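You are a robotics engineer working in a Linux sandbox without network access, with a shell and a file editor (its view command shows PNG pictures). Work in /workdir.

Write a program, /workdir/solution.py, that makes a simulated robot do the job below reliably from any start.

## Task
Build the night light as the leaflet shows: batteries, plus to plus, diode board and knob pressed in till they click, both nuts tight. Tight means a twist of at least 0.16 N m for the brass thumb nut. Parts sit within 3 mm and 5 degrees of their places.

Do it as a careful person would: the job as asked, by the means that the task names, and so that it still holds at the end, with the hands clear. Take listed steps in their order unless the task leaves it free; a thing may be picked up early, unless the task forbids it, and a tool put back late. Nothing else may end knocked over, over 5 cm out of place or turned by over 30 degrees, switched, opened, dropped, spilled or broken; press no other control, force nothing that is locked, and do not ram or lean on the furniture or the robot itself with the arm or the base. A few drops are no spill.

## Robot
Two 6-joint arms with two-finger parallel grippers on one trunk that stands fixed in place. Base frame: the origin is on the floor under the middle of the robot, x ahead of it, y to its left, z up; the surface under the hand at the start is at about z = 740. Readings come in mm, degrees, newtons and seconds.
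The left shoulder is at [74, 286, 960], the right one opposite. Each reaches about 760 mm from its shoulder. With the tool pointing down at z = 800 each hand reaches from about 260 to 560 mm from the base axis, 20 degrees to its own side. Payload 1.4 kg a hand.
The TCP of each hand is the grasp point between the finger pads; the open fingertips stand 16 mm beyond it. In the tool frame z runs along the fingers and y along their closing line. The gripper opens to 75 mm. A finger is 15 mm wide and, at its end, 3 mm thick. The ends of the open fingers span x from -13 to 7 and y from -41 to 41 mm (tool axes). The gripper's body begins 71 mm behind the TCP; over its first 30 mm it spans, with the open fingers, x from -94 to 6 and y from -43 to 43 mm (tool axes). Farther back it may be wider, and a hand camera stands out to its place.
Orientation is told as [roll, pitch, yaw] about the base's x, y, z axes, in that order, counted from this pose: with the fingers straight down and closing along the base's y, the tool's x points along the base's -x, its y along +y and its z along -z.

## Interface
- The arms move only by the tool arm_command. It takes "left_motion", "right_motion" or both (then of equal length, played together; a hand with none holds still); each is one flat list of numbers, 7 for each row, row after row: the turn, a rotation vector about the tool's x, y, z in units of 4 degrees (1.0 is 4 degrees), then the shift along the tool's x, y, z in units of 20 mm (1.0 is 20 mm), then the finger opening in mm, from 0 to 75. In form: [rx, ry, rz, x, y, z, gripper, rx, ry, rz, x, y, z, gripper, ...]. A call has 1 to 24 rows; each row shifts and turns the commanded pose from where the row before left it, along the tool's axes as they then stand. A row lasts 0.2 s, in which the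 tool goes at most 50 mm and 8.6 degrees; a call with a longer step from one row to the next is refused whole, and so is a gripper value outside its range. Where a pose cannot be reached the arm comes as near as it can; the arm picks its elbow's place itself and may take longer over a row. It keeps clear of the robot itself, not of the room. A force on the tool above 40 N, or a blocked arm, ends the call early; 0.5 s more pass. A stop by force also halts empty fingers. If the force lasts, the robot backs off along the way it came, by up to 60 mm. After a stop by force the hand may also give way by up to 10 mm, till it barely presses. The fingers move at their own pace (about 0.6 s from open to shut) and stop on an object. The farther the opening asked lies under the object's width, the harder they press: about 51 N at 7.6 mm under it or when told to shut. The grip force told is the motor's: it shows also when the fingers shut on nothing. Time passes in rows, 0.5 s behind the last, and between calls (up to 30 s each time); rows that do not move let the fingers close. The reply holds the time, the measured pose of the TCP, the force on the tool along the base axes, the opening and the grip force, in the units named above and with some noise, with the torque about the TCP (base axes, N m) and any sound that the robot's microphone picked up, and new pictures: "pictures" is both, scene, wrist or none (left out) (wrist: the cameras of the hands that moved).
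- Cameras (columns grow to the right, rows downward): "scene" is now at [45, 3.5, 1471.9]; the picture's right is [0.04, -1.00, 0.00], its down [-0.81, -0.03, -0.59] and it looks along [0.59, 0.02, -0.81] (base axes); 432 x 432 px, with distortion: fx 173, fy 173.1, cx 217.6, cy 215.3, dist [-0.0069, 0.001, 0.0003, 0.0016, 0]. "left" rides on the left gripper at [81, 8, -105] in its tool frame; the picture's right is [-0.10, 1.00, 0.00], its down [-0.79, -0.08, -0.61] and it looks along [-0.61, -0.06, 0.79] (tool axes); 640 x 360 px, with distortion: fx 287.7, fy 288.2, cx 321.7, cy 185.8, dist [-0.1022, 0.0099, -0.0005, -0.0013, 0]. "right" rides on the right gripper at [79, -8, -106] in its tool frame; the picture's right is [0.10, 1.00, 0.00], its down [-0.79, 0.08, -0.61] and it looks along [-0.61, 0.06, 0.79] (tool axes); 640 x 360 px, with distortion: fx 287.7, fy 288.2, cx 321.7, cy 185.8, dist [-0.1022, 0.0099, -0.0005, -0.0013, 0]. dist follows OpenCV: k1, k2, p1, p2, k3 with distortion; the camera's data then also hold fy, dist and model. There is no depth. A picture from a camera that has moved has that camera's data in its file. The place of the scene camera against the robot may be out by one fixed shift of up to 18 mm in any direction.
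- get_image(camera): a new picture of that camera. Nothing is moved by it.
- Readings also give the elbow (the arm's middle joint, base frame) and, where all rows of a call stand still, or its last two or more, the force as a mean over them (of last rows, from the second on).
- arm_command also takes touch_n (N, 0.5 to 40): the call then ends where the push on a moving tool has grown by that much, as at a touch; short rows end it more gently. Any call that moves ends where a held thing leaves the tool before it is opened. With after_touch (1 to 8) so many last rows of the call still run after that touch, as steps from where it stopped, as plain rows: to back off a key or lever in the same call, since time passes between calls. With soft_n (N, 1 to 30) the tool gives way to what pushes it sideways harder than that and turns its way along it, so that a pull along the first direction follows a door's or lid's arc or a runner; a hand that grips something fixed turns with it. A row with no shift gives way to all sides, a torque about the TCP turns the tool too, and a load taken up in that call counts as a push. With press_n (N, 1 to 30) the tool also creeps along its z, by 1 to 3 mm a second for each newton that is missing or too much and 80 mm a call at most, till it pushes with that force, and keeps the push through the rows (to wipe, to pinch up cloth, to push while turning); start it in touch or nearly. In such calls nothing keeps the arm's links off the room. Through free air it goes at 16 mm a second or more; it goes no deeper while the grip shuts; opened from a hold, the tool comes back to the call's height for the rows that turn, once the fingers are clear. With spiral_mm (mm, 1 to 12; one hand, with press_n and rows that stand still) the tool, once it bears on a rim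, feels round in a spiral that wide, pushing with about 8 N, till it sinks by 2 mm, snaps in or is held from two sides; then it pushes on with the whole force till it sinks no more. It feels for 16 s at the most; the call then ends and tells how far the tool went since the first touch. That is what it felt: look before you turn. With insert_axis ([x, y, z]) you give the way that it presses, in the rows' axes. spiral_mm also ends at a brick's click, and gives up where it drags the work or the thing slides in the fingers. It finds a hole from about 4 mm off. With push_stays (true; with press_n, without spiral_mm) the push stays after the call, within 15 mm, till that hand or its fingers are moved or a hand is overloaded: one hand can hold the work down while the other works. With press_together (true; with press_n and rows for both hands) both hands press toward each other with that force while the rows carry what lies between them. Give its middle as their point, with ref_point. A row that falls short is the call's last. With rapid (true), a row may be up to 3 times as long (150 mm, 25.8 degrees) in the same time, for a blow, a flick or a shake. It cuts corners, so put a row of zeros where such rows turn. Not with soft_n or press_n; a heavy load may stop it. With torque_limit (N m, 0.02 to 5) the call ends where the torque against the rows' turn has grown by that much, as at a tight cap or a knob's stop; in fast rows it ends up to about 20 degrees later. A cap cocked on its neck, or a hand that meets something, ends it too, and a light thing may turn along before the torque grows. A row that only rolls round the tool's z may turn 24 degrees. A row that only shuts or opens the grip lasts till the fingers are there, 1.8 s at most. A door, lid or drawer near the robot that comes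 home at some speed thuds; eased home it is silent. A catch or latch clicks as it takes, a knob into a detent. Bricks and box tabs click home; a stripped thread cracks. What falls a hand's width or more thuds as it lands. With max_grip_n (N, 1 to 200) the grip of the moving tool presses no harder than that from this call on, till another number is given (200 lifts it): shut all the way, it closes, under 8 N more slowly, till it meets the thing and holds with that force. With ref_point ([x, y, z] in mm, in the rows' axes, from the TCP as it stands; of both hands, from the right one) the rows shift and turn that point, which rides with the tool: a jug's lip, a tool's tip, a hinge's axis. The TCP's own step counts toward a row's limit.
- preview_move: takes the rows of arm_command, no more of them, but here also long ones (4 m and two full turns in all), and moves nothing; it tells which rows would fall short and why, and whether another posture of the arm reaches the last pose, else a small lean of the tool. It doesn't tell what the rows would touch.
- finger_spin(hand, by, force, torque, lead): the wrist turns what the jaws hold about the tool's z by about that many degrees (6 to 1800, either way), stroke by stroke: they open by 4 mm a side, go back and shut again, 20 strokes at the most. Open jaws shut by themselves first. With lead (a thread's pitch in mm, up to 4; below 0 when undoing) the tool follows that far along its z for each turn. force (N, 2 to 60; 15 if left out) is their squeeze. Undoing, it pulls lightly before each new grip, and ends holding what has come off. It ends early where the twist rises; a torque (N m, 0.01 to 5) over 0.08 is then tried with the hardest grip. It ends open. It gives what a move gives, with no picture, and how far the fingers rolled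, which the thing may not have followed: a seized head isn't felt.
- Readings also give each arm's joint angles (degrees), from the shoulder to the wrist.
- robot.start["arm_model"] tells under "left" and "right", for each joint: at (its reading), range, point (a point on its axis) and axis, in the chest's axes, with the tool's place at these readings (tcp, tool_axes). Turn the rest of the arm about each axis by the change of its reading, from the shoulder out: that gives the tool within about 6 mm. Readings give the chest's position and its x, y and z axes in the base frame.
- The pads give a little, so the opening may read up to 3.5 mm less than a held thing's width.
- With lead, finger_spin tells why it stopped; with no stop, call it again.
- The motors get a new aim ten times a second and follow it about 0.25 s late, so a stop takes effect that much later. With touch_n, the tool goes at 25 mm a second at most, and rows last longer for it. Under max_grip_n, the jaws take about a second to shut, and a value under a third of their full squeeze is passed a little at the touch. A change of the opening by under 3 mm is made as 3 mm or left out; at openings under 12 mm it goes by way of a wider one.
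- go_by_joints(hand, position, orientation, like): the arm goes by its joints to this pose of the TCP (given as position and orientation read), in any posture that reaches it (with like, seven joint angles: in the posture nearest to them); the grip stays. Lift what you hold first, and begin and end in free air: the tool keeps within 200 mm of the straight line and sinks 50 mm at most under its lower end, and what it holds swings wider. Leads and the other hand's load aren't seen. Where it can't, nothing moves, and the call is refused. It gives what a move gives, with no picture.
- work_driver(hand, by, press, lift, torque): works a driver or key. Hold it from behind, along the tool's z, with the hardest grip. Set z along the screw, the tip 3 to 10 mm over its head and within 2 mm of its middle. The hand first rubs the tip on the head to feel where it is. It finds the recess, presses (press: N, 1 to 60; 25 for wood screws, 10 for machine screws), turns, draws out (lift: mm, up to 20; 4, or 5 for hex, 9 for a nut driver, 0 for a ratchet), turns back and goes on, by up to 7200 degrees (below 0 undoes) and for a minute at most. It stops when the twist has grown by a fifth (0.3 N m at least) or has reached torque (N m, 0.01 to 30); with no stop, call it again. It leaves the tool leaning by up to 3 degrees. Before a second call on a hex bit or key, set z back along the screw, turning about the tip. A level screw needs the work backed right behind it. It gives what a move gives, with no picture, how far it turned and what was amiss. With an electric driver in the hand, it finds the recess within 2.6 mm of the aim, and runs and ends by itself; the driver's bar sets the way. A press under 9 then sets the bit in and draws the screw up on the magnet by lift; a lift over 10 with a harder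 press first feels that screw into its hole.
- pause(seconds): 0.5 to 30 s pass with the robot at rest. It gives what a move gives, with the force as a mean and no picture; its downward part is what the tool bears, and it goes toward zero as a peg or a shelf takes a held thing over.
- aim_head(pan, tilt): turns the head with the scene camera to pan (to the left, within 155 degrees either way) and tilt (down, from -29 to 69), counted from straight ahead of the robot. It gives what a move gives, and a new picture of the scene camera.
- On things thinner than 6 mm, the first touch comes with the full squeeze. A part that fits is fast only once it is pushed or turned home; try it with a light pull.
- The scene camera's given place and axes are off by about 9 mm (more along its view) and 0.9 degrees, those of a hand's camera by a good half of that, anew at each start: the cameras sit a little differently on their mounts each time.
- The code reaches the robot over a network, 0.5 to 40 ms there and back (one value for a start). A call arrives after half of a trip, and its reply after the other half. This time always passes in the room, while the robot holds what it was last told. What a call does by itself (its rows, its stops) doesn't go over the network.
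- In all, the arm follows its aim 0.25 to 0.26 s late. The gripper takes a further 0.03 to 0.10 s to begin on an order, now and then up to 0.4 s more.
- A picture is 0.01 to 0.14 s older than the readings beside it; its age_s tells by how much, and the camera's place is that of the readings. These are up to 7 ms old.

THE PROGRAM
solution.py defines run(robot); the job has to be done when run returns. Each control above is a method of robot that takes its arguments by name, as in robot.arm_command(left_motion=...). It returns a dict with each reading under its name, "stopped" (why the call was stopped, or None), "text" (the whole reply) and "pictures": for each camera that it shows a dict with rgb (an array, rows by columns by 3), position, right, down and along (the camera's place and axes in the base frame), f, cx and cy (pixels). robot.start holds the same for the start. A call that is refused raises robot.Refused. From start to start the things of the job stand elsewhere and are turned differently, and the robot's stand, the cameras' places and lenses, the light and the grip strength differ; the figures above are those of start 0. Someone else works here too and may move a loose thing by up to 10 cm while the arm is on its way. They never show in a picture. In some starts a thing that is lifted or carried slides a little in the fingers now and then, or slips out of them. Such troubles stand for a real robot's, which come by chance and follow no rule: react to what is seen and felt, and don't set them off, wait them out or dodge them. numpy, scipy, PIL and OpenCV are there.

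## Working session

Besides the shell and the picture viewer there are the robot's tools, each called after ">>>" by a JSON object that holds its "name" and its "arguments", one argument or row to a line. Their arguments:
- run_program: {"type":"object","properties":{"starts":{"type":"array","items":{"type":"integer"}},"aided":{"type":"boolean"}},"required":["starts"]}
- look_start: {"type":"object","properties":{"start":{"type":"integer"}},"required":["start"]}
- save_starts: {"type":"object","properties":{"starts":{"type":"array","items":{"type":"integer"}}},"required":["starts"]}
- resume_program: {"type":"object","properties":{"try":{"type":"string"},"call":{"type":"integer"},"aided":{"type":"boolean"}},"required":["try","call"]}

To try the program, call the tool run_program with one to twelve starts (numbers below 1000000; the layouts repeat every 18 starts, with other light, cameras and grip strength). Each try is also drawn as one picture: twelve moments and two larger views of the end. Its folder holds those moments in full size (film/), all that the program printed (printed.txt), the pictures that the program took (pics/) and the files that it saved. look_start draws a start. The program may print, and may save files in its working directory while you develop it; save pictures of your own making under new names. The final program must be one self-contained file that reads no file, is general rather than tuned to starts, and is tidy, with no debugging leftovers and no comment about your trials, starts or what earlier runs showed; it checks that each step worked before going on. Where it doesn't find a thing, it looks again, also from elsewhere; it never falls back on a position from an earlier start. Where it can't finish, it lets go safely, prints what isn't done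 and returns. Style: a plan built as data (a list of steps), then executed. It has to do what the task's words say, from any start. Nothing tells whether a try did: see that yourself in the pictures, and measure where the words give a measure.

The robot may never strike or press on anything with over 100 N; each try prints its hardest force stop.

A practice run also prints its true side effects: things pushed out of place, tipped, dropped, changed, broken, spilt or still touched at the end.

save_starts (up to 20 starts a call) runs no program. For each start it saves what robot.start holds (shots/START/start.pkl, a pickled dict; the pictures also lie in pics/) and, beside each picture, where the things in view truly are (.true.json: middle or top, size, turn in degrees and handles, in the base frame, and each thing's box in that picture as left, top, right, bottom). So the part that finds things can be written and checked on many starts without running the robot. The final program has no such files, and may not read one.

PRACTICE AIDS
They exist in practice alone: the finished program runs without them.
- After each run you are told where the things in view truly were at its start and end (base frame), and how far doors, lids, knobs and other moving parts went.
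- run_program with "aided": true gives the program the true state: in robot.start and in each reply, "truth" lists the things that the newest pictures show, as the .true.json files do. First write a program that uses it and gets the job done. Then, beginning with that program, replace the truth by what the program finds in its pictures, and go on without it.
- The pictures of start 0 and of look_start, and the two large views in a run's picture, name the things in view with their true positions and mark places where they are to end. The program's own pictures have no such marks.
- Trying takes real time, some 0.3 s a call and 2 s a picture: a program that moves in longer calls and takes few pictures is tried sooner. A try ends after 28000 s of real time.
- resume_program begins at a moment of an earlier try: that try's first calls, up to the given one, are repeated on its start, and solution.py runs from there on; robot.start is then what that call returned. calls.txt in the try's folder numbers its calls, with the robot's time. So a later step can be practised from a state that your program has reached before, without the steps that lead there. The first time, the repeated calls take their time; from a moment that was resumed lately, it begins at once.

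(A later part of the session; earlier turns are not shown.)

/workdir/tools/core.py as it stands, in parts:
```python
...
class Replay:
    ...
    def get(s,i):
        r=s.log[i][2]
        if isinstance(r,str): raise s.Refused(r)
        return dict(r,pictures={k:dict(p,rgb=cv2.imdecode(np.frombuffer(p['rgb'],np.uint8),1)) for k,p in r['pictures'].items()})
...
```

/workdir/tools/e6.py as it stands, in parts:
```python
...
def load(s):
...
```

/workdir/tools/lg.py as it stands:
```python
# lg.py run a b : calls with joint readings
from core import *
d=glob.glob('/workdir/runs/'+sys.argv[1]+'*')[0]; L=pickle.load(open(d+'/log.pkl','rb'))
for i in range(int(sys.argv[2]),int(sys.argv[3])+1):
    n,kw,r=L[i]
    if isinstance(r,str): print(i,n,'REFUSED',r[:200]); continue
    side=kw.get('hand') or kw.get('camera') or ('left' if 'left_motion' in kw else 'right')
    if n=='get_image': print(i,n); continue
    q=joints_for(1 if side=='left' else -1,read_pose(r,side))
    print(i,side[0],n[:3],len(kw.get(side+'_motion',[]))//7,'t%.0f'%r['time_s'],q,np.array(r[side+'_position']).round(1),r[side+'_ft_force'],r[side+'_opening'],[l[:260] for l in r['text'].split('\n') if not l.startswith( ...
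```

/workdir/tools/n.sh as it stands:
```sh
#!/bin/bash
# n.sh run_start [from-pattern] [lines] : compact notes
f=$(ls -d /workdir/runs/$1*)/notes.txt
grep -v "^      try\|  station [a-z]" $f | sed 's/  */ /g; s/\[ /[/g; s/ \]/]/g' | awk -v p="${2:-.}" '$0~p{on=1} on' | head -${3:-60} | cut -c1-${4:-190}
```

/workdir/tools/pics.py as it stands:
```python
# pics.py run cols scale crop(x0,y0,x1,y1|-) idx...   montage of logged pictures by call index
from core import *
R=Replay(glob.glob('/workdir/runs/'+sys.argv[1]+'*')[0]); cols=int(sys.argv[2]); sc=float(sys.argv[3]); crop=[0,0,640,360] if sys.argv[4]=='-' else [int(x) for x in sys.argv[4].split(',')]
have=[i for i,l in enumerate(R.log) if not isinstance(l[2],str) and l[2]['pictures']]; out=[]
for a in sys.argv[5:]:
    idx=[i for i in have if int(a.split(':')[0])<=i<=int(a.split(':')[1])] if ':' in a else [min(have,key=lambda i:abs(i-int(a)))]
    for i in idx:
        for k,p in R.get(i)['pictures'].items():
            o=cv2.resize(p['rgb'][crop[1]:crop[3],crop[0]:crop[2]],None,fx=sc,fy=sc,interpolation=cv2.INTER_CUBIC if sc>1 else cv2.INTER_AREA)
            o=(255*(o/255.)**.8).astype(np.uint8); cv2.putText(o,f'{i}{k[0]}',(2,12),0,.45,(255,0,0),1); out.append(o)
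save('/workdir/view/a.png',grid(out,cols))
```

```bash
cd /workdir && cat src/m7_search.py
```

```text
# --------------------------------------------------------------- searching

SEARCH_X, SEARCH_Y, CELL, TILE = np.arange(0, 900, 2.0), np.arange(-840, 840, 2.0), 2.0, 60
PANE_SLOTS = [at(x, y, 6) for x in (-66, 62) for y in (20, 95)]
IN_SLOT = np.array([0.5, 0.5, 0.3, 0.4, 0.4, 0.3])
BOARDS = [PANE_BOARD, FRAME_BOARD]
FLAT_KINDS = STAGES + BOARDS
MISTAKEN_TURNS = {**dict.fromkeys(STAGES, (0, 180)), PANE_BOARD: (0, 90, 180, 270), FRAME_BOARD: (0, 90)}


def edge_maps(view, height, colours, pool):
    """For each colour and each of 16 outward directions, how well the top view shows such an edge."""
    grid = np.stack(np.meshgrid(SEARCH_X, SEARCH_Y, [height], indexing="ij"), -1)[:, :, 0]
    eye, pixels = view.source.camera[:3, 3], view.pixels(grid)
    seen = (sample(view.free, pixels) > 0) & view.shows(pixels) & (np.linalg.norm(grid - eye, axis=2) < 1.7 * (eye[2] - height))
    top, maps = sample(view.smooth, pixels), []
    for colour in colours:
        slopes = [cv2.Sobel(top @ colour.astype(np.float32), cv2.CV_32F, dx, 1 - dx, scale=1 / 8) for dx in (0, 1)]
        for angle in np.arange(16) * np.pi / 8:
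            c, s = np.float32(np.cos(angle)), np.float32(np.sin(angle))
            fall = np.maximum(-c * slopes[0] - s * slopes[1] - abs(c * slopes[1] - s * slopes[0]), 0)
            fall = cv2.dilate(fall / (fall + 5) * seen, np.ones((2 * pool + 1,) * 2))
            maps.append(np.where(seen, fall, np.float32(0.25))[::pool, ::pool])
    return np.array(maps), seen[::pool, ::pool]


def sightings(view, kind, level):
    """Scores and poses at which a kind of thing, lying flat on a level, matches the picture."""
    size = np.linalg.norm(kind.high[:2])
    pool = 1 + (size > 80) + (size > 150)
    cell, height, eye = CELL * pool, level + min(kind.high[2] - kind.low[2], 16) / 2, view.source.camera[:3, 3]
    colours = np.unique(np.concatenate([kind.edges(np.array([x, 0, 300])) for x in (-300, 300)])[:, 9:], axis=0)
    maps, seen = edge_maps(view, height, colours, pool)
    pad = int(size / cell) + 12
    maps, found = np.pad(maps, ((0, 0), (pad, pad + TILE), (pad, pad + TILE)), constant_values=0.25), []
    near = cv2.dilate(seen.astype(np.uint8), np.ones((pad // 2,) * 2))
    for i, j in itertools.product(range(int(160 / cell), int(760 / cell), TILE), range(0, seen.shape[1], TILE)):
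        if not near[i:i + TILE, j:j + TILE].any():
            continue
        corner = np.array([SEARCH_X[0] + i * cell, SEARCH_Y[0] + j * cell])
        middle, yaws, scores = corner + TILE * cell / 2, range(0, 1 if kind.spins == 2 else 360, 4 if size > 40 else 10), []
        for yaw in yaws:
            T = at(*middle, level - kind.low[2], yaw)
            edges = kind.edges(moved(inverse(T), eye))
            edges = edges[np.linspace(0, len(edges) - 1, 70).astype(int)]
            points, outward = moved(T, edges[:, :3]), edges[:, 6:9] @ T[:3, :3].T
            points = eye + (points - eye) * ((height - eye[2]) / (points[:, 2:] - eye[2]))
            cells = ((points[:, :2] - middle) / cell).round().astype(int).clip(-pad, pad) + (pad + i, pad + j)
            layers = 16 * (edges[:, 9:] @ colours.T).argmax(1) + np.round(np.arctan2(outward[:, 1], outward[:, 0]) * 8 / np.pi) % 16
            scores.append(sum(maps[k, a:a + TILE, b:b + TILE] for k, (a, b) in zip(layers.astype(int), cells)) / len(edges))
        best, turns = np.max(scores, 0), np.argmax(scores, 0)
        for a, b in np.argwhere((best == cv2.dilate(best, np.ones((11, 11)))) & (best > 0.36)):
            found.append((best[a, b], at(*(corner + cell * np.array([a, b])), level - kind.low[2], yaws[turns[a, b]])))
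    return [(score, T) for score, T in found if kind.spins != 2 or brassy(view, T) == (kind is NUT)]


def brassy(view, T):
    """Whether a round part at T has the colour of brass."""
    colours = sample(view.smooth, view.pixels(moved(T, flat_edges(circle(6.5), 9, DARK)[None, :, :3])))
    return np.median(colours @ (0.4, 0, -1)) > 10


def underside(kind):
    """Points of a kind of thing on which it may rest."""
    if kind.spins == 2:
        points = circle(kind.high[0])[0]
    else:
        spans = [[np.linspace(a, b, int((b - a) / 3) + 2) for a, b in zip(low[:2], high[:2])]
                 for low, high in kind.solids if low[2] == kind.low[2]]
        points = np.array([p for span in spans for p in itertools.product(*span)])
    return np.c_[points * (1, 0.1 if kind.spins == 0 else 1), np.full(len(points), kind.low[2])]


def heights(points, things):
    """The height of the table, or of the things on it, under points."""
    out = np.full(len(points), TABLE_Z)
    for thing in things:
        if thing.known:
            local = moved(inverse(thing.pose), points)[:, None, :2]
            solids = thing.kind.solids
            inside = ((local > solids[:, 0, :2]) & (local < solids[:, 1, :2])).all(2)
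            out = np.maximum(out, np.where(inside, solids[:, 1, 2] + thing.position[2], 0).max(1))
    return out


def rests(kind, T, supports):
    """The poses in which a thing may have come to rest at about T, each with its errors."""
    middle, points = (kind.low + kind.high) / 2, underside(kind)
    centre = moved(T, middle)
    flat = at(*centre[:2], heights(centre[None], [] if kind in FLAT_KINDS else supports)[0] - kind.low[2], yaw_of(T))
    if kind in FLAT_KINDS:
        return [(flat, (5, 5, 0.1, 0.05, 0.05, 3))]
    floor, planes, found = heights(moved(flat, points), supports), [], []
    if kind not in LAYERS:
        planes, found = [np.array([0, 0, flat[2, 3] + kind.low[2]])], [(flat, (4, 4, 0.3, 0.2, 0.2, 3))]
    for lean in ((0, 0), (3, 0), (-3, 0), (0, 3), (0, -3)):
        plane = linprog((*lean, 1), -np.c_[points[:, :2], np.ones(len(points))], -floor,
                        bounds=[(-0.8, 0.8), (0, 0) if kind.spins == 0 else (-0.8, 0.8), (None, None)]).x
        if all(abs((plane - other) * (1, 1, 0.03)).max() > 0.05 for other in planes):
            planes.append(plane)
    for slope_x, slope_y, height in planes:
        rest = flat @ ry(-np.arctan(slope_x) / RAD) @ rx(np.arctan(slope_y) / RAD)
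        rest[:3, 3] = np.r_[centre[:2] - rest[:2, :3] @ middle, height - kind.low[2]]
        loose = min(0.2 + tilt_of(rest) / 8, 1)
        found.append((rest, (4, 4, 0.3 + 1.5 * loose, 0.2 + 4 * loose, 0.2 + 4 * loose, 3)))
    return found


class Search:
    """Finds things in a series of pictures."""

    def __init__(self, belief, things):
        self.belief, self.things, self.shots, self.matches = belief, things, [], {}
        self.base, self.board = (next(thing for thing in things if thing.kind in kinds) for kinds in (STAGES, [PANE_BOARD]))

    def add(self, view):
        self.shots.append((view, view.source.reply, view.source.lag))

    def find_all(self, wanted, arms):
        """Looks for several things, and leaves the arms' models at their present readings."""
        lags = [arm.lag for arm in arms]
        for thing in wanted:
            thing.forget()
        for thing in wanted:
            self.find(thing)
        for arm, lag in zip(arms, lags):
            arm.take_reading(arm.reply)
            arm.lag = lag

    def recall(self, index):
        """Puts the arm's model back to where a picture was taken."""
        view, reply, lag = self.shots[index]
        view.source.take_reading(reply)
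        view.source.lag = lag
        return view

    def guesses(self, kind, atop):
        """The best matches on free ground or atop other parts, grouped by their places, each with the picture that it comes from."""
        level = TABLE_Z + (0 if kind in FLAT_KINDS else 11 if kind in LAYERS else 4)
        if atop:
            level = TABLE_Z + FEET + DECK + LAYER * STAGES.index(self.base.kind) + 6
        if (kind, atop) not in self.matches:
            self.matches[kind, atop] = [(score, T, index) for index in range(len(self.shots))
                                        for score, T in sightings(self.recall(index), kind, level)]
        known = [thing for thing in self.things if thing.known and thing.holder is None]
        boards = [thing for thing in known if thing.kind in BOARDS]
        taken = [thing for thing in known if kind in FLAT_KINDS or thing not in boards and thing.kind not in PANES]
        rear, groups = max([board.position[0] + 220 for board in boards], default=np.inf), []
        for match in sorted(self.matches[kind, atop], key=lambda match: -match[0])[:300]:
            place = match[1][:3, 3]
            near = [group for group in groups if np.linalg.norm(group[0][1][:3, 3] - place) < 8 + np.linalg.norm(kind.high[:2]) / 8]
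            if near:
                near[0].append(match)
            elif place[0] < rear and (heights(place[None], taken)[0] > TABLE_Z) == atop:
                groups.append([match])
        return sorted(groups, key=lambda group: -group[0][0] - 0.2 * sum(max(match[0] - 0.5, 0) for match in group))

    def suppose(self, thing, T, sigma, first=None, sighted=None):
        """Puts a thing at T, or where it was sighted in one picture, and follows it through the pictures.

        Gives the number of edge samples that match, and the number of those that do not.
        """
        thing.put(T, sigma, self.board if thing.kind in PANES else None)
        if first is not None:
            view = self.recall(first)
            thing.loosen((40, 40, 0, 0, 0, 8) if thing.kind in FLAT_KINDS else (20, 20, 3, 6, 6, 8))
            relative = inverse(view.source.camera) @ sighted
            sight = np.r_[inverse(relative)[:3, 3] / 6, np.zeros(6)]
            near = 2 + np.linalg.norm(thing.kind.high[:2]) / 50
            doubt = np.diag(np.r_[near, near, near, 90, 90, 4, 99, 99, 99] ** 2) + np.outer(sight, sight)
            view.accept(thing, Fit(relative, view.source.lens.copy(), np.linalg.inv(doubt), np.zeros(9), 0, 0, 0))
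        tally, shown = np.zeros(2), [self.recall(index).prominence(thing) for index in range(len(self.shots))]
        for count, index in enumerate(sorted(np.flatnonzero(shown), key=lambda index: (index != first, -shown[index]))):
            view = self.recall(index)
            found = view.fit(thing)
            if found and found.surprise < 5 and found.share > 0.5:
                view.accept(thing, found)
                tally += found.count, found.count / found.share - found.count
            elif found:
                tally[1] += found.count / max(found.share, 0.1)
            if count > 1 and tally[1] > 2 * tally[0]:
                break
        return tally

    def weigh(self, thing, options):
        """For each option of suppose: the tally, the option and the pose that it leads to."""
        outcomes = []
        for option in options:
            with self.belief.supposing():
                outcomes.append((self.suppose(thing, *option), option, thing.pose))
            note(f"      try {to_twist(option[0])} -> {to_twist(outcomes[-1][2])} {outcomes[-1][0]}")  # dbg
        return outcomes

    def candidates(self, thing, atop):
        """Outcomes for ever more of the places where a thing may be."""
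        kind = thing.kind
        if kind in PANES:
            taken = [other.position for other in self.things if other.known and other.kind in PANES]
            places = [self.board.pose @ slot for slot in PANE_SLOTS if self.board.known]
            yield self.weigh(thing, [(T, IN_SLOT) for T in places if all(np.linalg.norm(T[:3, 3] - p) > 20 for p in taken)])
            return
        supports = [other for other in self.things if other.kind in BOARDS or atop and other.holder in (None, self.base)]
        groups, turns = self.guesses(kind, atop), MISTAKEN_TURNS.get(kind, (0,))
        for place, rank in sorted(itertools.product(range(5), range(3)), key=lambda pair: pair[0] + 1.5 * pair[1]):
            for _, T, index in groups[place][rank:rank + 1] if place < len(groups) else []:
                sighted = self.weigh(thing, [(*rest, index, T @ rz(turn)) for turn in turns for rest in rests(kind, T @ rz(turn), supports)[:2]])
                tally, _, T = max(sighted, key=merit)
                if tally[0] > tally[1]:
                    rested = self.weigh(thing, [rest for turn in turns for rest in rests(kind, T @ rz(turn), supports)])
                    uneven = np.ptp(heights(moved(T, underside(kind) * 1.3), supports)) > 0
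                    yield rested + [(tally * (0.95, 1), *rest) for tally, *rest in sighted if uneven]

    def find(self, thing):
        """Looks for a thing in all pictures; it is known afterwards if it is there. One that was seen before may have fallen onto another."""
        best, twins = (np.zeros(2), None, None), [other.position for other in self.things if other.known and other.kind is thing.kind]
        fallen = thing.position.any() and thing.kind not in FLAT_KINDS + PANES
        for outcomes in itertools.chain(self.candidates(thing, False), self.candidates(thing, True) if fallen else []):
            best = max([best, *(outcome for outcome in outcomes if all(np.linalg.norm(outcome[2][:3, 3] - p) > 11 for p in twins))], key=merit)
            if best[0][0] > 3.5 * best[0][1] + 60:
                break
        if best[0][0] > 1.8 * best[0][1] + 15:
            self.suppose(thing, *best[1])
        note(f"  found {thing.name} {thing.known} {to_twist(thing.pose)} {best[0]}")  # dbg
        self.tally = best[0]  # dbg


def merit(outcome):
    return outcome[0] @ (1, -1)
```

```bash
cd /workdir && python3 tools/lg.py 034_start19 427 439 2>&1 | cut -c1-260; python3 tools/pics.py 034_start19 2 1 - 428 429 437 615; cat > tools/tr.py <<'E'
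# tr.py run name-part a b : truth of things over calls
from core import *
d=glob.glob('/workdir/runs/'+sys.argv[1]+'*')[0]; L=pickle.load(open(d+'/log.pkl','rb')); last=None
for i in range(int(sys.argv[3]),min(int(sys.argv[4])+1,len(L))):
    r=L[i][2]
    if isinstance(r,str) or not r.get('truth') or not r['pictures']: continue
    now=[(t['centre'],t.get('yaw'),t.get('tilt')) for t in r['truth'] if sys.argv[2] in t['name']]
    if now and now!=last: print(i,now); last=now
E
python3 tools/tr.py 034_start19 nut 420 640 | cut -c1-200 | head -30
```

```text
427 r arm 24 t759 [ 16.26  38.27  83.38  53.39  89.49 -16.28] [ 449.2 -197.8  846.6] [3.1, 1.4, 0.0] 45.3 
428 r arm 10 t762 [ 7.06 38.08 92.77 43.82 88.64 10.33] [ 442.2 -240.7  809.9] [0.1, 0.1, 1.2] 45.3 
429 r arm 6 t764 [ 7.99 40.67 94.65 38.77 90.03 11.04] [ 443.8 -237.7  784.7] [-1.7, -0.5, 1.1] 39.3 
430 r arm 2 t765 [ 7.95 40.69 94.64 39.12 89.76 11.  ] [ 442.3 -237.4  784.8] [0.8, -0.1, -0.6] 39.3 
431 r arm 2 t766 [ 7.92 40.68 94.67 39.2  89.23 10.97] [ 441.6 -236.2  784.9] [-0.4, -0.9, 0.2] 39.3 
432 r arm 5 t768 [ 8.66 42.57 96.   35.58 90.38 11.5 ] [ 441.7 -234.1  766.9] [0.7, 0.1, 2.5] 39.3 
433 r arm 2 t768 [ 8.61 42.52 95.87 35.73 90.16 11.25] [ 442.1 -233.9  767.8] [1.3, -0.1, 2.0] 39.3 
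434 r arm 2 t769 [ 8.6  42.65 95.89 35.69 90.21 11.04] [ 441.7 -234.4  766.8] [0.4, 0.6, 6.1] 39.3 
435 r arm 2 t770 [ 8.56 42.45 96.   35.6  90.34 11.  ] [ 442.1 -235.   767.7] [-2.1, -0.7, 0.6] 22.5 
436 r arm 2 t771 [ 8.56 42.45 96.   35.6  90.34 11.  ] [ 442.1 -235.   767.7] [-0.5, -0.4, 0.5] 22.5 
437 r arm 5 t773 [ 8.28 39.58 94.6  39.79 90.42 10.62] [ 442.9 -237.3  792.2] [0.5, 0.5, -2.3] 23.2 
438 r arm 9 t773 [ 8.27 39.54 94.62 39.91 90.4  10.61] [ 442.4 -237.4  792.4] [-0.1, -0.4, -2.0] 0.0 ['stopped in row 1 (right hand): the held thing left the tool; the commanded pose is now the measured one']
439 r arm 2 t774 [ 8.35 39.73 94.55 39.88 90.39 10.69] [ 442.3 -236.8  791.4] [1.1, 0.1, -0.1] 8.1 
420 [([381.0, 95.0, 763.0], -59.0, 0), ([440.0, -238.0, 753.0], 67.0, 0), ([435.0, 7.0, 795.0], 36.0, 0)]
425 [([381.0, 95.0, 763.0], -59.0, 0), ([440.0, -238.0, 753.0], 67.0, 0), ([435.0, 7.0, 795.0], 30.0, 0)]
437 [([381.0, 95.0, 763.0], -59.0, 0), ([428.0, -239.0, 758.0], 93.0, 88), ([435.0, 7.0, 795.0], 30.0, 0)]
442 [([381.0, 95.0, 763.0], -59.0, 0), ([428.0, -238.0, 758.0], 94.0, 90), ([435.0, 7.0, 795.0], 30.0, 0)]
635 [([381.0, 96.0, 766.0], -59.0, 1), ([428.0, -238.0, 758.0], 94.0, 90), ([434.0, 8.0, 800.0], 30.0, 1)]
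637 [([277.0, 244.0, 771.0], -40.0, 9), ([428.0, -238.0, 758.0], 94.0, 90), ([351.0, 179.0, 818.0], 49.0, 9)]
```

View /workdir/view/a.png

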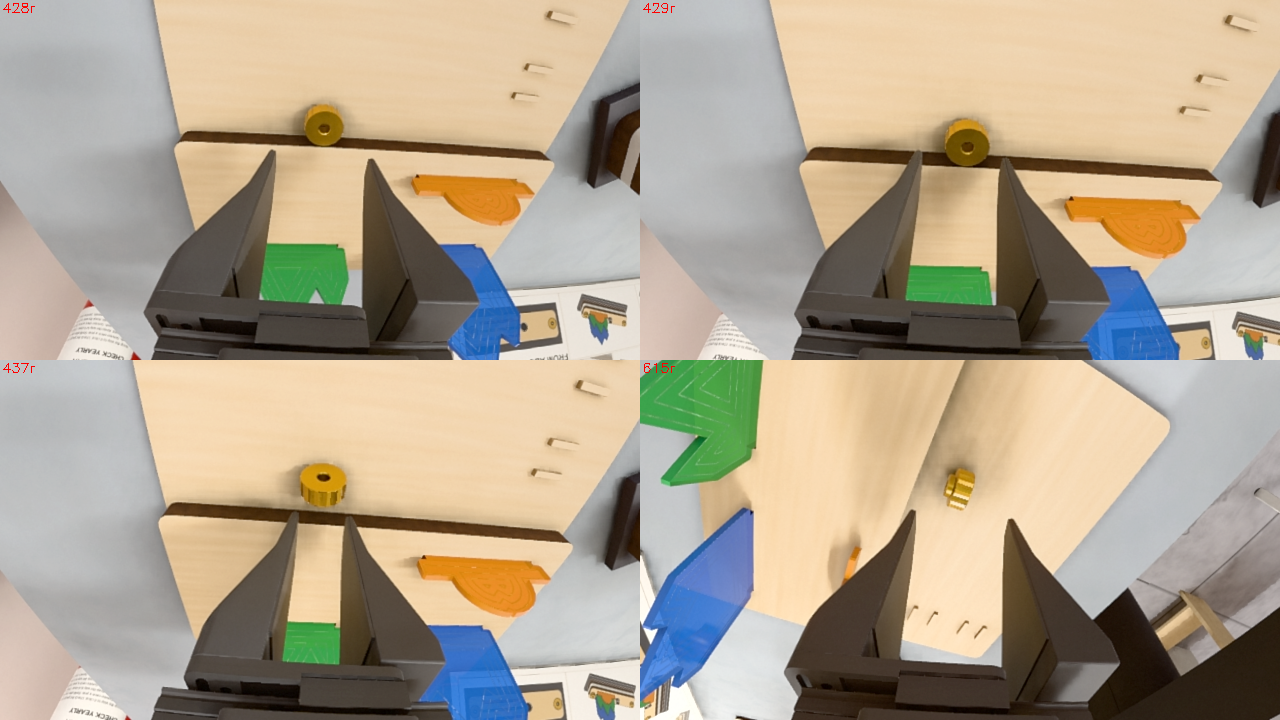

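```bash
cd /workdir && tools/n.sh 034_start23 "== white frame try 0" 150 200 | grep -v "diode board"
```

```text
== white frame try 0 call 277 t 469
 station 245 [296.46 150. 743. 0. 0. -90.] 24.9 33.1
 white frame: left cost 1.9 final True gap 8.0 tool [-41.35 0. 19.25 0. -10. 0.] goal [294.52 150.86 767.88 0.01 -0.01 -90.21]
 [280l] white frame True 0.83/270/1.6 slip 0 
 [281l] white frame True 0.84/287/1.3 slip 0 
 steer 1 miss 0.82 [0. 0. 0. -0.13 -0.17 0.]
 grasp err [-1.45 0.44 -0.26 0.13 0.1 0.21]
 [286l] white frame True 0.73/190/0.8 slip 0 
 in hand [1.22 -0.04 0.06 0.05 -0.21 -0.25] 57.0 [-0.8, 0.0, -2.2]
 [289l] base True 0.89/179/1.1 slip 0 
 [289l] white frame True 0.91/237/1.0 slip 0 
 [292l] base True 0.79/141/0.7 slip 0 
 [292l] white frame True 0.89/233/0.9 slip 0 
 steer 4 miss 0.21 [0. 1.25 0. 0.04 -0.03 -0.01]
 [297l] base True 0.81/144/1.3 slip 0 
 [297l] white frame True 0.89/232/1.0 slip 0 
 steer 3 miss 0.44 [0. 1.2 0. 0.04 0.1 0.08]
 [301l] base True 0.81/145/1.8 slip 0 
 [301l] white frame True 0.89/232/0.9 slip 0 
 steer 2 miss 0.33 [0. 1.22 0. -0.05 -0.08 0.02]
 [304l] base True 0.79/140/1.7 slip 0 
 [304l] white frame True 0.90/234/0.9 slip 0 
 steer 3 miss 0.26 [0. 1.17 0. 0.02 -0.05 0.04]
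 hover [1.45 3.07 32.92] 5.469419666844601 [28. 10. 132. 34. 83. -62.] [0.02 -0.15 -0.15 -0.21 -0.04 -0.06]
 sunk [-0.76 -0.65 22.48] -4.973064127201159 [-0.2, -0.1, 1.5]
 [309l] base True 0.85/133/2.0 slip 1 
 [309l] white frame True 0.86/224/1.1 slip 0 
 landed [0. 0.] [-22.91 -0.19 22.11] -5.3440005924916285 TRUE [-1. 0. 53.] yaw -180.0 tilt 1 base [294.0, 150.0, 769.0] -90.0
 [313l] base True 0.65/117/0.7 slip 0 
 [313l] white frame True 0.91/237/0.9 slip 0 
 steer 4 miss 0.24 [0. 0.84 0. 0.03 -0.05 0.]
 [318l] base True 0.60/73/1.6 slip 0 
 [318l] white frame True 0.89/231/1.0 slip 0 
 steer 2 miss 0.30 [0. 0.76 0. -0.02 0.06 0.05]
 [321l] base True 0.64/114/1.4 slip 0 
 [321l] white frame True 0.90/235/0.9 slip 0 
 steer 1 miss 0.43 [0. 0.79 0. 0.05 -0.1 0.03]
 [323l] base True 0.64/115/0.3 slip 0 
 [323l] white frame True 0.90/234/0.9 slip 0 
 steer 0 miss 0.47 [0. 0.78 0. 0.07 -0.06 0.04]
 hover [1.17 2.29 31.25] 3.7976006657199797 [32. 13. 129. 34. 83. -58.] [0.06 -0.28 -0.19 -0.16 -0.04 -0.07]
 sunk [-2.13 -2.37 21.36] -6.0899084200116285 [-0.8, 1.5, 0.2]
 [325l] base True 0.70/134/1.6 slip 0 
 [325l] white frame True 0.85/221/1.0 slip 0 
 landed [0. 0.] [-4.03 -3.14 20.64] -6.811414765585145 TRUE [19. -3. 52.] yaw -180.0 tilt 1 base [294.0, 150.0, 769.0] -90.0
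 [329l] base True 0.72/130/2.9 slip 0 
 [329l] white frame True 0.91/237/0.9 slip 0 
 steer 4 miss 0.26 [0. 1.15 0. 0.02 0.04 -0.1]
 [334l] base True 0.66/117/2.1 slip 0 
 [334l] white frame True 0.89/232/1.0 slip 0 
 steer 3 miss 0.48 [0. 1.15 0. -0.06 0.08 0.05]
 [338l] base True 0.68/120/1.7 slip 0 
 [338l] white frame True 0.90/234/1.0 slip 0 
 steer 0 miss 0.49 [0. 1.21 0. -0.04 -0.13 0.05]
 hover [2.15 2.97 33.32] 5.866068123660398 [32. 12. 129. 33. 82. -58.] [0.06 -0.28 -0.22 -0.22 -0.04 -0.07]
 sunk [-1.28 -2.56 21.95] -5.503221878598655 [-0.8, 0.8, 1.3]
 [340l] base True 0.70/133/0.6 slip 0 
 [340l] white frame True 0.88/227/1.1 slip 0 
 landed [0.8 0.] [-1.36 -3.28 21.92] -5.528447993821491 TRUE [24. -3. 53.] yaw -180.0 tilt 0 base [294.0, 150.0, 769.0] -90.0
 lowered [-0.89 -1.82 5.51] [-0.8, 0.2, 9.4]
 lowered [-0.55 -1.51 5.51] [-1.0, 1.4, 11.3]
 lowered [-0.58 -1.29 5.37] [-1.9, 1.9, 12.7]
 lowered [-0.57 -1.23 5.58] [0.2, 1.2, 7.0]
 lowered [-0.47 -1.4 5.55] [-0.2, 0.1, 8.1]
 [346l] base True 0.60/103/1.6 slip 0 
 [346l] white frame True 0.88/229/1.2 slip 0.25 
 down [-1.87 2.57 9.03 -1.15 2.84 -1.87]
 [350l] base True 0.64/106/1.0 slip 0 
 [350l] white frame True 0.88/234/0.9 slip 0 
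 steer 4 miss 0.24 [0. 1.19 0. -0.04 -0.05 -0.02]
 [355l] base True 0.66/113/1.9 slip 0 
 [355l] white frame True 0.90/239/1.0 slip 0 
 steer 3 miss 0.32 [0. 1.24 0. -0.03 0.08 0.]
 [359l] base True 0.65/110/1.2 slip 0 
 [359l] white frame True 0.89/237/1.0 slip 0 
 steer 2 miss 0.37 [0. 1.26 0. 0.04 0.09 0.03]
 [362l] base True 0.65/107/1.5 slip 0 
 [362l] white frame True 0.89/238/1.0 slip 0 
 steer 4 miss 0.43 [0. 1.33 0. -0.01 0.09 0.08]
 hover [1.37 2.99 34.03] 6.582681171748959 [31. 12. 130. 33. 80. -59.] [-0.08 -0.28 -0.16 -0.23 -0.18 -0.16]
 sunk [-1.99 -2.68 22.19] -5.25500358516388 [-0.9, 0.8, -0.2]
 [368l] base True 0.62/128/1.2 slip 0 
 [368l] white frame True 0.83/221/0.7 slip 0 
 landed [-0.8 0.] [-1.66 -4.08 21.99] -5.464328494579835 TRUE [23. -4. 52.] yaw -180.0 tilt 1 base [294.0, 150.0, 769.0] -90.0
 [372l] base True 0.66/108/0.8 slip 0 
 [372l] white frame True 0.88/234/1.0 slip 0 
 steer 5 miss 0.41 [0. 1.1 0. -0.03 -0.11 -0.03]
 [378l] base True 0.63/105/1.8 slip 0 
 [378l] white frame True 0.90/239/1.0 slip 0 
 steer 2 miss 0.24 [0. 1.15 0. 0. -0.04 -0.08]
 [381l] base True 0.65/106/0.7 slip 0 
 [381l] white frame True 0.89/238/1.0 slip 0 
 steer 0 miss 0.38 [0. 1.13 0. -0.03 0.09 -0.04]
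 hover [1.84 3.15 33.05] 5.603309645209833 [31. 12. 130. 33. 81. -58.] [-0.08 -0.28 -0.05 -0.33 -0.18 -0.16]
 sunk [-1.39 -2.18 22.37] -5.0777712707580385 [0.5, 0.6, 0.6]
 [383l] base True 0.63/123/0.9 slip 0 
 [383l] white frame True 0.86/228/0.9 slip 0 
 landed [0. 0.7] [-0.74 -2.76 22.25] -5.2035755996507795 TRUE [24. -3. 52.] yaw -180.0 tilt 1 base [294.0, 150.0, 769.0] -90.0
 lowered [-0.6 -2.06 5.5] [-1.2, -0.5, 10.5]
 lowered [-0.5 -1.51 5.38] [-0.6, 0.2, 13.8]
 lowered [-0.39 -1.46 5.39] [-1.9, -0.8, 13.4]
 lowered [-0.64 -1.35 5.39] [-0.7, -0.2, 9.9]
 lowered [-0.54 -1.36 5.35] [-1.9, 0.4, 9.1]
 [389l] base True 0.63/113/1.9 slip 0 
 [389l] white frame True 0.92/249/0.9 slip 0.25 
 down [-1.27 3.5 8.58 -2. 3.76 -2.15]
 [392l] base False 0.47/251/1.9 slip 0 
TROUBLE call 392: the base is not where it was
== white frame try 1 call 392 t 623
== top plate try 0 call 393 t 626
 found base False [294.09 125.22 743.45 -0.04 -0.06 -90.08] [1036. 829.]
 [403l] hand True 0.96/106/4.0 slip 0 
 [405l] hand True 0.96/106/2.3 slip 0 
 [422r] hand True 1.00/110/2.3 slip 0 
 [424r] hand True 0.62/68/1.6 slip 0 
 found base False [294.1 125.31 743.48 -0.04 -0.06 -90.08] [0. 0.]
 [441l] hand True 0.99/109/4.0 slip 0 
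 [443l] hand True 0.94/103/1.4 slip 0 
 [460r] hand True 0.78/86/2.5 slip 0 
 [462r] hand True 0.55/61/2.0 slip 0 
 found base False [294.12 125.35 743.51 -0.04 -0.06 -90.07] [0. 0.]
TROUBLE call 475: the base is nowhere to be seen
== top plate try 1 call 475 t 828
 [479l] hand True 0.98/108/3.9 slip 0 
```

```bash
cd /workdir && cat tools/rs.py; cat tools/ovl.py; python3 tools/ovl.py 034_start23 2 1 - 304 309
```

```text
from core import *
import core, io, contextlib as _c
Z=open('/workdir/src/z_debug.py').read(); ZS=Z[Z.index('SNAPS = {}'):Z.index('class Recorder')]
def rundir(run): return glob.glob('/workdir/runs/'+run+'*')[0]
def from_snap(run,stop,hook=None,verbose=False):
    """replays the run's own code from the last snapshot before stop; returns globals, bench"""
    d=rundir(run); G={'__name__':'sol','_pickle':pickle}; exec(compile(open(d+'/solution.py').read().split('# ---- development only')[0],'sol','exec'),G); exec(ZS,G)
    for l in open(d+'/solution.py'):
        if l.startswith('PLAN[:]'): exec(l,G)
    G['note']=(lambda *a:print(*a,file=sys.stderr)) if verbose else (lambda *a:None); G['CALLS']=[0]; G['sounds']=lambda a:''; G['snapshot']=lambda *a:None
    G['truth']=lambda b,a,p:(a.reply.get('pictures') or a.play([a.command],picture=True)) and '' if b.robot.log[0][2].get('truth') else ''
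    if hook: hook(G)
    start,snaps=pickle.load(open(d+'/snaps.pkl','rb')); notes=open(d+'/notes.txt').read()
    import re; firsts=[int(x) for x in re.findall(r'try 0 call (\d+)',notes)]
    call=max(c for c in snaps if c<stop and c in firsts); R=Replay(d,stop); R.n=call
    b,left=G['restore'](R,G['unpack'](start),snaps[call])
    try:
        with _c.redirect_stdout(io.StringIO()): G['execute'](b,list(G['PLAN'])[-left:])
    except EndOfLog: pass
    return G,b,R
def current(run,call):
    """bench of the current source at a snapshot"""
    d=rundir(run); G=vars(core); G['_pickle']=pickle; exec(ZS,G); start,snaps=pickle.load(open(d+'/snaps.pkl','rb')); R=Replay(d); R.n=call
    return G['restore'](R,G['unpack'](start),snaps[call])[0],R
def feed(b,R,to):
    """gives the arms the logged readings up to a call"""
    while R.n<to:
        R.n+=1; n,kw,r=R.log[R.n]
        if isinstance(r,str): continue
        side=kw.get('hand') or kw.get('camera') or ('left' if 'left_motion' in kw else 'right'); a=b.arms[side=='right']
        if n=='get_image': a.reply['pictures']=R.get(R.n)['pictures']
        else: a.reply=R.get(R.n); a.take_reading(a.reply)
    return a
# ovl.py run cols scale crop|- call... : replays the run's own solution and draws the belief after the looks at these calls
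from rs import *
run,cols,sc=sys.argv[1],int(sys.argv[2]),float(sys.argv[3]); crop=None if sys.argv[4]=='-' else [int(x) for x in sys.argv[4].split(',')]
calls=[int(a) for a in sys.argv[5:]]; ims={}
def hook(G):
    tr=G['View'].track
    def track(v,thing,*a,**k):
        r=tr(v,thing,*a,**k); n=v.source.robot.n
        if n in calls:
            o=overlay(v,[t for t in v.things if t.known],sc,crop); cv2.putText(o,str(n),(2,12),0,.45,(255,0,0),1); ims[n]=o
        return r
    G['View'].track=track
for n in sorted(calls)[::-1]:
    if n not in ims: from_snap(run,n,hook)
save('/workdir/view/a.png',grid([ims[n] for n in calls if n in ims],cols))
```

View /workdir/view/a.png

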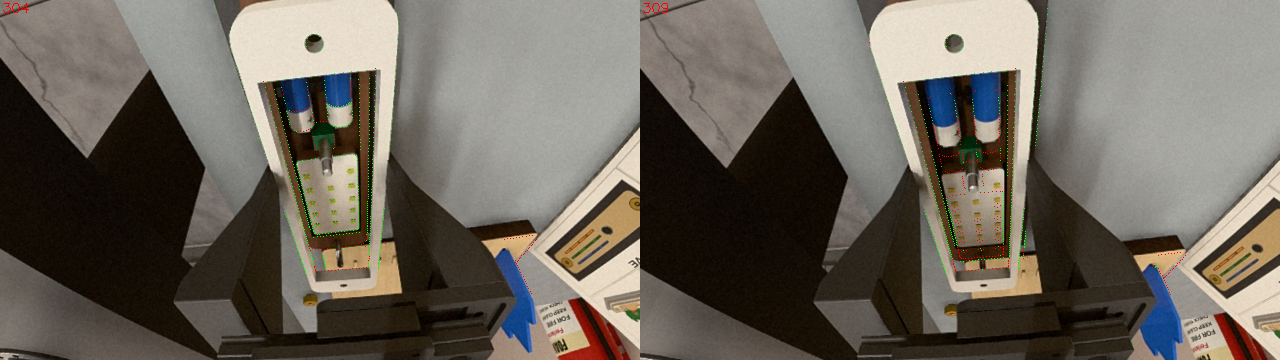

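```bash
cd /workdir && cat src/m2_shapes.py src/m3_parts.py
```

```text
# ------------------------------------------------------------- edge models
# A shape gives the edges that show from an eye point, one row for each sample:
# position, tangent, outward direction, and the colour in which the inside is
# richer than the outside.

DARK, LIGHT, GREY = (-1, -1, -1), (1, 1, 1), (-1, -0.3, 0.3)
WHITE, WOOD, WALNUT = (0, 0.3, 1), (1, 1, 0.5), (1, 0.2, -0.6)
YELLOW, BRASS = (0.6, 0.5, -1), (0.25, 0.1, -1)
BLUE, GREEN, RUSSET = (-1, -0.4, 0.8), (-1, 0.5, -0.6), (0.8, -1, -0.3)
# The panes' colours are blind to the edges between pale wood and its dark slots.
AMBER, LEAF, AZURE = (1, -0.7, -0.55), (-0.78, 1, -0.2), (-0.65, 0, 1)


def rounded(half_x, half_y, radius=0.0, centre=(0, 0), step=3.0):
    """Points and outward normals along a rectangle with round corners."""
    points, normals = [], []
    for normal, reach, half in (((1, 0), half_x, half_y), ((0, 1), half_y, half_x),
                                ((-1, 0), half_x, half_y), ((0, -1), half_y, half_x)):
        normal, along = np.array(normal, float), np.array([-normal[1], normal[0]], float)
        count = int(round(2 * (half - radius) / step))
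        for s in (np.arange(count) + 0.5) / max(count, 1) * 2 - 1:
            points.append(normal * reach + along * s * (half - radius))
            normals.append(normal)
        count = max(3, int(round(radius * np.pi / 2 / step))) if radius else 0
        for angle in (np.arange(count) + 0.5) / max(count, 1) * np.pi / 2:
            out = normal * np.cos(angle) + along * np.sin(angle)
            points.append(normal * (reach - radius) + along * (half - radius) + out * radius)
            normals.append(out)
    return np.array(points) + centre, np.array(normals)


def circle(radius, centre=(0, 0), step=2.0):
    return rounded(radius, radius, radius, centre, step)


def polygon(corners, step=3.0):
    """Points and outward normals along an open, counter-clockwise chain of corners."""
    points, normals = [], []
    for a, b in zip(np.array(corners[:-1], float), np.array(corners[1:], float)):
        count = max(1, int(np.linalg.norm(b - a) / step))
        for s in (np.arange(count) + 1) / (count + 1):
            points.append(a + (b - a) * s)
            normals.append(unit([b[1] - a[1], a[0] - b[0]]))
    return np.array(points), np.array(normals)


def stroke(half_x, half_y, centre, count=3):
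    """Points and outward normals on the two sides of a stroke along y."""
    points = [(way * half_x, y) for way in (1, -1) for y in np.linspace(-half_y, half_y, count)]
    return np.array(points) + centre, np.sign(points) * (1, 0)


def inward(outline):
    return outline[0], -outline[1]


def flat_edges(outline, z, colour):
    points, normals = outline
    zero = np.zeros(len(points))
    return np.c_[points, zero + z, -normals[:, 1], normals[:, 0], zero, normals, zero,
                 np.tile(unit(colour), (len(points), 1))]


def mark(outline, z, colour):
    """An outline that shows whole on a top face."""
    edges = flat_edges(outline, z, colour)
    return lambda eye: edges


def prism(outline, bottom, top, colour, top_colour=None):
    """The silhouette of an upright wall."""
    low, high = flat_edges(outline, bottom, colour), flat_edges(outline, top, top_colour or colour)

    def seen(eye):
        facing = (unit(eye - high[:, :3]) * high[:, 6:9]).sum(1)
        return np.concatenate([edges[facing < 0] if beyond else edges[facing > 0.06]
                               for edges, beyond in ((low, eye[2] < bottom), (high, eye[2] > top))])
    return seen


def brink(outline, z, colour, least=0.1):
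    """The upper edge of a wall, where that wall shows."""
    edges = flat_edges(outline, z, colour)
    return lambda eye: edges[(unit(eye - edges[:, :3]) * edges[:, 6:9]).sum(1) > least]


def rod(start, end, radius, colour, step=2.0):
    """The two side lines of a cylinder."""
    start, end = np.array(start, float), np.array(end, float)
    axis, count = unit(end - start), max(2, int(np.linalg.norm(end - start) / step))
    spine = start + (end - start) * ((np.arange(count) + 0.5) / count)[:, None]

    def seen(eye):
        toward = eye - start - axis * ((eye - start) @ axis)
        sine = radius / max(np.linalg.norm(toward), radius * 1.01)
        sides = [unit(toward) * sine + np.cross(axis, unit(toward)) * way * np.sqrt(1 - sine ** 2)
                 for way in (1, -1)]
        return np.concatenate([np.c_[spine + out * radius, np.tile(np.r_[axis, out, unit(colour)], (count, 1))]
                               for out in sides])
    return seen


def turned(T, shape):
    """A shape that is given in the frame T."""
    back = inverse(T)

    def seen(eye):
        e = shape(moved(back, eye))
        return np.c_[moved(T, e[:, :3]), e[:, 3:6] @ T[:3, :3].T, e[:, 6:9] @ T[:3, :3].T, e[:, 9:]]
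    return seen


def box(x, y, z):
    return np.array([x, y, z], float).T


# The outer front edge and the inner back edge of a finger, from its tip on:
# tool x, distance from the pad's plane, tool z.
FINGER_FRONT = np.array([(6.7, 2.8, 15.8), (7.0, 7.4, -11.4), (8.6, 16.0, -36.5)])
FINGER_BACK = np.array([(-3.9, 0.2, 16.6), (-17.7, 0.2, 1.1), (-46.8, 2.0, -32.0)])


def finger_edges(opening):
    rows = []
    for way in (1, -1):
        def place(p):
            return np.array([p[0], way * (p[1] + opening / 2), p[2]])
        tip = [FINGER_FRONT[0] * (1, 0.35, 1), FINGER_FRONT[0] * (1, 0.65, 1)]
        lines = [(tip, (0, 0, 1), 3), (FINGER_FRONT[0:2], (0, way, 0), 12), (FINGER_FRONT[1:3], (0, way, 0), 16)]
        if opening > 28:
            lines += [(FINGER_BACK[0:2], (0, -way, 0), 12), (FINGER_BACK[1:3], (0, -way, 0), 12)]
        for (a, b), out, count in lines:
            a, b = place(a), place(b)
            rows += [np.r_[a + (b - a) * s, unit(b - a), out, unit(DARK)] for s in np.linspace(0.12, 0.88, count)]
    return np.array(rows)


def hand_solids(opening):
    """Boxes that cover a hand up to its wrist, in the tool's frame."""
    slabs = ((-12, 6, 8, 18), (-20, 8, 0, 8), (-30, 10, -12, 0), (-44, 15, -26, -12), (-70, 22, -42, -26), (-98, 28, -52, -42))
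    fingers = [box((back, 9), sorted((way * opening / 2, way * (opening / 2 + thick))), zs) for back, thick, *zs in slabs for way in (1, -1)]
    return fingers + [box((-100, 9), (-52, 52), (-86, -48)), box((-100, 12), (-55, 55), (-290, -86)), box((0, 108), (-28, 28), (-135, -79))]


def finger_corners(opening, way):
    """Corners of the two convex pieces of a finger."""
    inner = FINGER_FRONT * (1, 0, 1)
    root = [(7, 30, -52), (7, 0, -52), (-90, 0, -48), (-90, 25, -48)]
    pieces = (np.r_[FINGER_FRONT[:2], inner[:2], FINGER_BACK[:2]],
              np.r_[FINGER_FRONT[1:], inner[1:], FINGER_BACK[1:], root])
    return [(piece + (0, opening / 2, 0)) * (1, way, 1) for piece in pieces]


# ------------------------------------------------------------------- parts
# Every part has its origin in the middle of its underside, with x along its
# length; a battery has it in its centre, with x toward the plus end.

FEET, BASE_WEIGHT = 3.0, 7.0
SLATE_TOP, DECK, LAYER = 7.75, 14.55, 10.0
POST_X, POST_TOP, SHAFT_X, SHAFT_TOP = 104.0, 52.0, -24.0, 55.0
SLOT_X, SLOT_PITCH = 40.0, 16.0
CLIP_X, CLIP_Y, CLIP_FLOOR = -62.0, 11.5, 18.2
RAIL_TOP = 16.0
PLATE, WINDOW = rounded(117, 29, 10.3), inward(rounded(92, 23.1))


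class Kind:
    """What one sort of thing looks like, the boxes that it fills, and the axis about which it is round.

    If it is boxy, the boxes also tell which of its own edges it hides.
    """

    def __init__(self, name, shapes, solids, spins=None, boxy=True):
        self.name, self.shapes, self.solids, self.spins = name, shapes, np.array(solids), spins
        self.boxy = boxy and spins is None
        self.low, self.high = self.solids[:, 0].min(0), self.solids[:, 1].max(0)
        self.corners = np.array(list(itertools.product(*zip(self.low, self.high))))

    def edges(self, eye):
        return np.concatenate([shape(eye) for shape in self.shapes])


def post_holes():
    return [mark(circle(3.05, (x, 0), 1.5), LAYER, DARK) for x in (-POST_X, POST_X)]


def slots(z):
    return [mark(rounded(40, 1.95, 0, (SLOT_X, y), 2.5), z, DARK) for y in (-SLOT_PITCH, 0, SLOT_PITCH)]


def ring_solids(bottom, top):
    return ([box((-92, 92), ys, (bottom, top)) for ys in ((-29, -23), (23, 29))]
            + [box(xs, (-29, 29), (bottom, top)) for xs in ((-117, -92), (92, 117))])


def base_kind(layers):
    """The base with so many of its three layers on it."""
    top = DECK + layers * LAYER
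    shapes = [prism(rounded(125, 45), -0.4, SLATE_TOP, DARK)]
    shapes += [mark(stroke(1.1, 1.6, (x, -37)), 8.5, LIGHT) for x in (-24, -13, -9, -4.1, 3.1, 9.5, 20.6, 24.6, 29.5)]
    shapes += [[mark(PLATE, top, WALNUT)],
               [mark(PLATE, top, WALNUT), brink(WINDOW, top, LIGHT)],
               [prism(rim, top - LAYER, top, WHITE) for rim in (PLATE, WINDOW)],
               [mark(PLATE, top, WOOD), *slots(top), brink(PLATE, top - LAYER, DARK, 0.3), brink(PLATE, top - 2 * LAYER, LIGHT, 0.3)]][layers]
    solids = [box((-125, 125), (-45, 45), (-FEET, SLATE_TOP)), box((-28, -20), (-4, 4), (DECK, SHAFT_TOP)),
              box((-117, 117), (-29, 29), (SLATE_TOP, top if layers == 3 else DECK))]
    solids += [box((x - 3, x + 3), (-3, 3), (DECK, POST_TOP)) for x in (-POST_X, POST_X)]
    if layers < 3:
        shapes += [prism(rounded(6.5, 6.5, 0, (SHAFT_X - 0.4, 0), 2), DECK, 27.2, GREEN)]
        solids += [box((-31, -17), (-7, 7), (DECK, 27))]
        solids += [box((x - 1, x + 1), (y - 5, y + 5), (DECK, 28.5)) for x in (-89, -35) for y in (-CLIP_Y, CLIP_Y)]
        solids += [box((-66, -58), (y - 2, y + 2), (DECK, 30)) for y in (-20.5, -2.2, 2.2, 20.5)]
        solids += ring_solids(DECK, top) if layers else [box((x - 2, x + 2), (-2, 2), (DECK, 23)) for x in (SLOT_X - 35, SLOT_X + 35)]
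    for y in () if layers else (-CLIP_Y, CLIP_Y):
        shapes += [mark(rounded(3.9, 1.3, 0, (-79, y), 2), DECK, LIGHT), mark(stroke(1.2, 2.5, (-45, y + 0.6), 2), DECK, LIGHT),
                   mark(stroke(3.5, 0.3, (-45, y + 0.6), 2), DECK, LIGHT), prism(stroke(8, 5, (CLIP_X, y), 5), DECK, CLIP_FLOOR, GREY)]
    return Kind("base", shapes, solids)


def frame_kind(name, wall, face=None):
    shapes = [prism(rim, 0, LAYER, wall, face) for rim in (PLATE, WINDOW)] + [brink(rim, LAYER, LIGHT) for rim in (PLATE, WINDOW) if face]
    return Kind(name, shapes + post_holes(), ring_solids(0, LAYER))


def top_kind():
    shapes = [mark(PLATE, LAYER, WOOD), mark(circle(4.3, (SHAFT_X, 0), 1.5), LAYER, DARK)]
    return Kind("top plate", shapes + slots(LAYER) + post_holes(), [box((-117, 117), (-29, 29), (0, LAYER))])


def diode_kind():
    lamps = [mark(rounded(2.2, 2.2, 0, (x, y), 4), 10.6, YELLOW) for x in (-32, -16, 0, 16, 32) for y in (-16, 0, 16)]
    return Kind("diode board", lamps + [mark(rounded(48, 21, 3.5), 10, WHITE)], [box((-48, 48), (-21, 21), (0, 10))])


def battery_kind():
    lying = ry(90)

    def rim(x, colour, way, on_skyline):
        """The arc of the mantle at x, with the colour on its side against the way."""
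        ring = flat_edges(circle(7, step=1.5), 0, colour)
        radial = ring[:, 6:9] @ lying[:3, :3].T
        edges = np.c_[radial * 6.75 + (x, 0, 0), np.cross((1, 0, 0), radial), np.tile((way, 0, 0), (len(ring), 1)), ring[:, 9:]]

        def seen(eye):
            facing = (unit(eye - edges[:, :3]) * radial).sum(1)
            if on_skyline and (eye[0] - x) * way > 0:
                return np.c_[edges[:, :6], radial, edges[:, 9:]][facing < -0.35]
            return edges[facing > 0.35]
        return seen
    shapes = [rod((-24, 0, 0), (8, 0, 0), 6.85, BLUE), rod((11, 0, 0), (23, 0, 0), 7.2, WHITE),
              rim(-25, BLUE, -1, True), rim(9.7, BLUE, 1, False), rim(23.8, WHITE, 1, True)]
    return Kind("battery", shapes, [box((-25, 25), (-7, 7), (-7, 7))], spins=0)


def round_kind(name, radius, bottom, top, colour):
    shapes = [prism(circle(radius, step=1.0), bottom, top, colour), rod((0, 0, bottom + 1), (0, 0, top - 1), radius + 0.1, colour)]
    return Kind(name, shapes, [box((-radius, radius), (-radius, radius), (0, 14))], spins=2)


def pane_kind(name, colour, half_outline):
    """A pane stands in its x-z plane; the outline runs up its +x side from the shoulder."""
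    corners = [(0, 0), (39, 0), (39, 18), *half_outline]
    faces = turned(rx(90), prism(polygon(corners + [(-x, z) for x, z in corners[-2::-1]]), -2, 2, colour))
    ends, rim = flat_edges(stroke(46, 1.2, (0, 0), 4), 18, colour), polygon(half_outline, 1)[0]

    def seen(eye):
        edges = np.r_[faces(eye), ends]
        x, y, z = (edges[:, :3] + np.multiply.outer(np.arange(-89, 90, 2), unit(eye - edges[:, :3]))).T
        top = np.interp(abs(x), *np.transpose(half_outline[:0:-1]), right=0)
        return edges[~((abs(y) < 1.9) & (z < top - 0.5) & (z > np.where(abs(x) < 38.5, 0.5, 18.5))).any(1)]
    levels = np.r_[18, np.linspace(half_outline[1][1], half_outline[-1][1], 7)]
    slabs = [(rim[rim[:, 1] > low + 2, 0].max(), (low, high)) for low, high in itertools.pairwise(levels)]
    return Kind(name, [seen], [box((-half, half), (-2, 2), zs) for half, zs in [(39, (0, 18)), *slabs]], boxy=False)


STAGES = [base_kind(layers) for layers in range(4)]
BASE, TOP, DIODE, BATTERY = STAGES[0], top_kind(), diode_kind(), battery_kind()
WALNUT_FRAME = frame_kind("walnut frame", DARK, RUSSET)
WHITE_FRAME = frame_kind("white frame", WHITE)
LAYERS = [WALNUT_FRAME, WHITE_FRAME, TOP]
NUT = round_kind("nut", 11.55, 3.7, 13.4, BRASS)
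KNOB = round_kind("knob", 9.65, -0.6, 13.1, DARK)
SUN = [(27 * np.cos(a * RAD), 32 + 27 * np.sin(a * RAD)) for a in range(0, 91, 10)]
ORANGE_PANE = pane_kind("orange pane", AMBER, [(46, 18), (46, 31)] + SUN)
GREEN_PANE = pane_kind("green pane", LEAF, [(46, 18), (46, 46.5), (33, 78), (21, 52), (0, 94)])
BLUE_PANE = pane_kind("blue pane", AZURE, [(46, 18), (46, 82), (32, 104), (22, 94), (0, 128)])
PANES = [ORANGE_PANE, GREEN_PANE, BLUE_PANE]
PANE_BOARD = Kind("pane board",
                  [mark(polygon([(-135, -8), (-135, -122)], 4), 6, WALNUT), mark(polygon([(-127, -130), (127, -130)], 4), 6, WALNUT),
                   mark(polygon([(135, -122), (135, -8)], 4), 6, WALNUT), mark(polygon([(135, 8), (135, 122)], 4), 20, WALNUT),
                   mark(polygon([(127, 130), (-127, 130)], 4), 20, WALNUT), mark(polygon([(-135, 122), (-135, 8)], 4), 20, WALNUT),
                   brink(polygon([(-127, 0), (127, 0)], 4), 20, LIGHT)],
                  [box((-135, 135), (-130, 130), (0, 6)), box((-135, 135), (0, 130), (0, 20))]
                  + [box((-99, -79), (y - 1.5, y + 1.5), (0, 10)) for y in (-40, -60, -90, -110)])
FRAME_BOARD = Kind("frame board", [mark(rounded(135, 130, 8, step=4), 6, WALNUT)],
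                   [box((-135, 135), (-130, 130), (0, 6))] + [box((x - 5, x + 5), (-126, 126), (0, RAIL_TOP)) for x in (-96, 96)])
```

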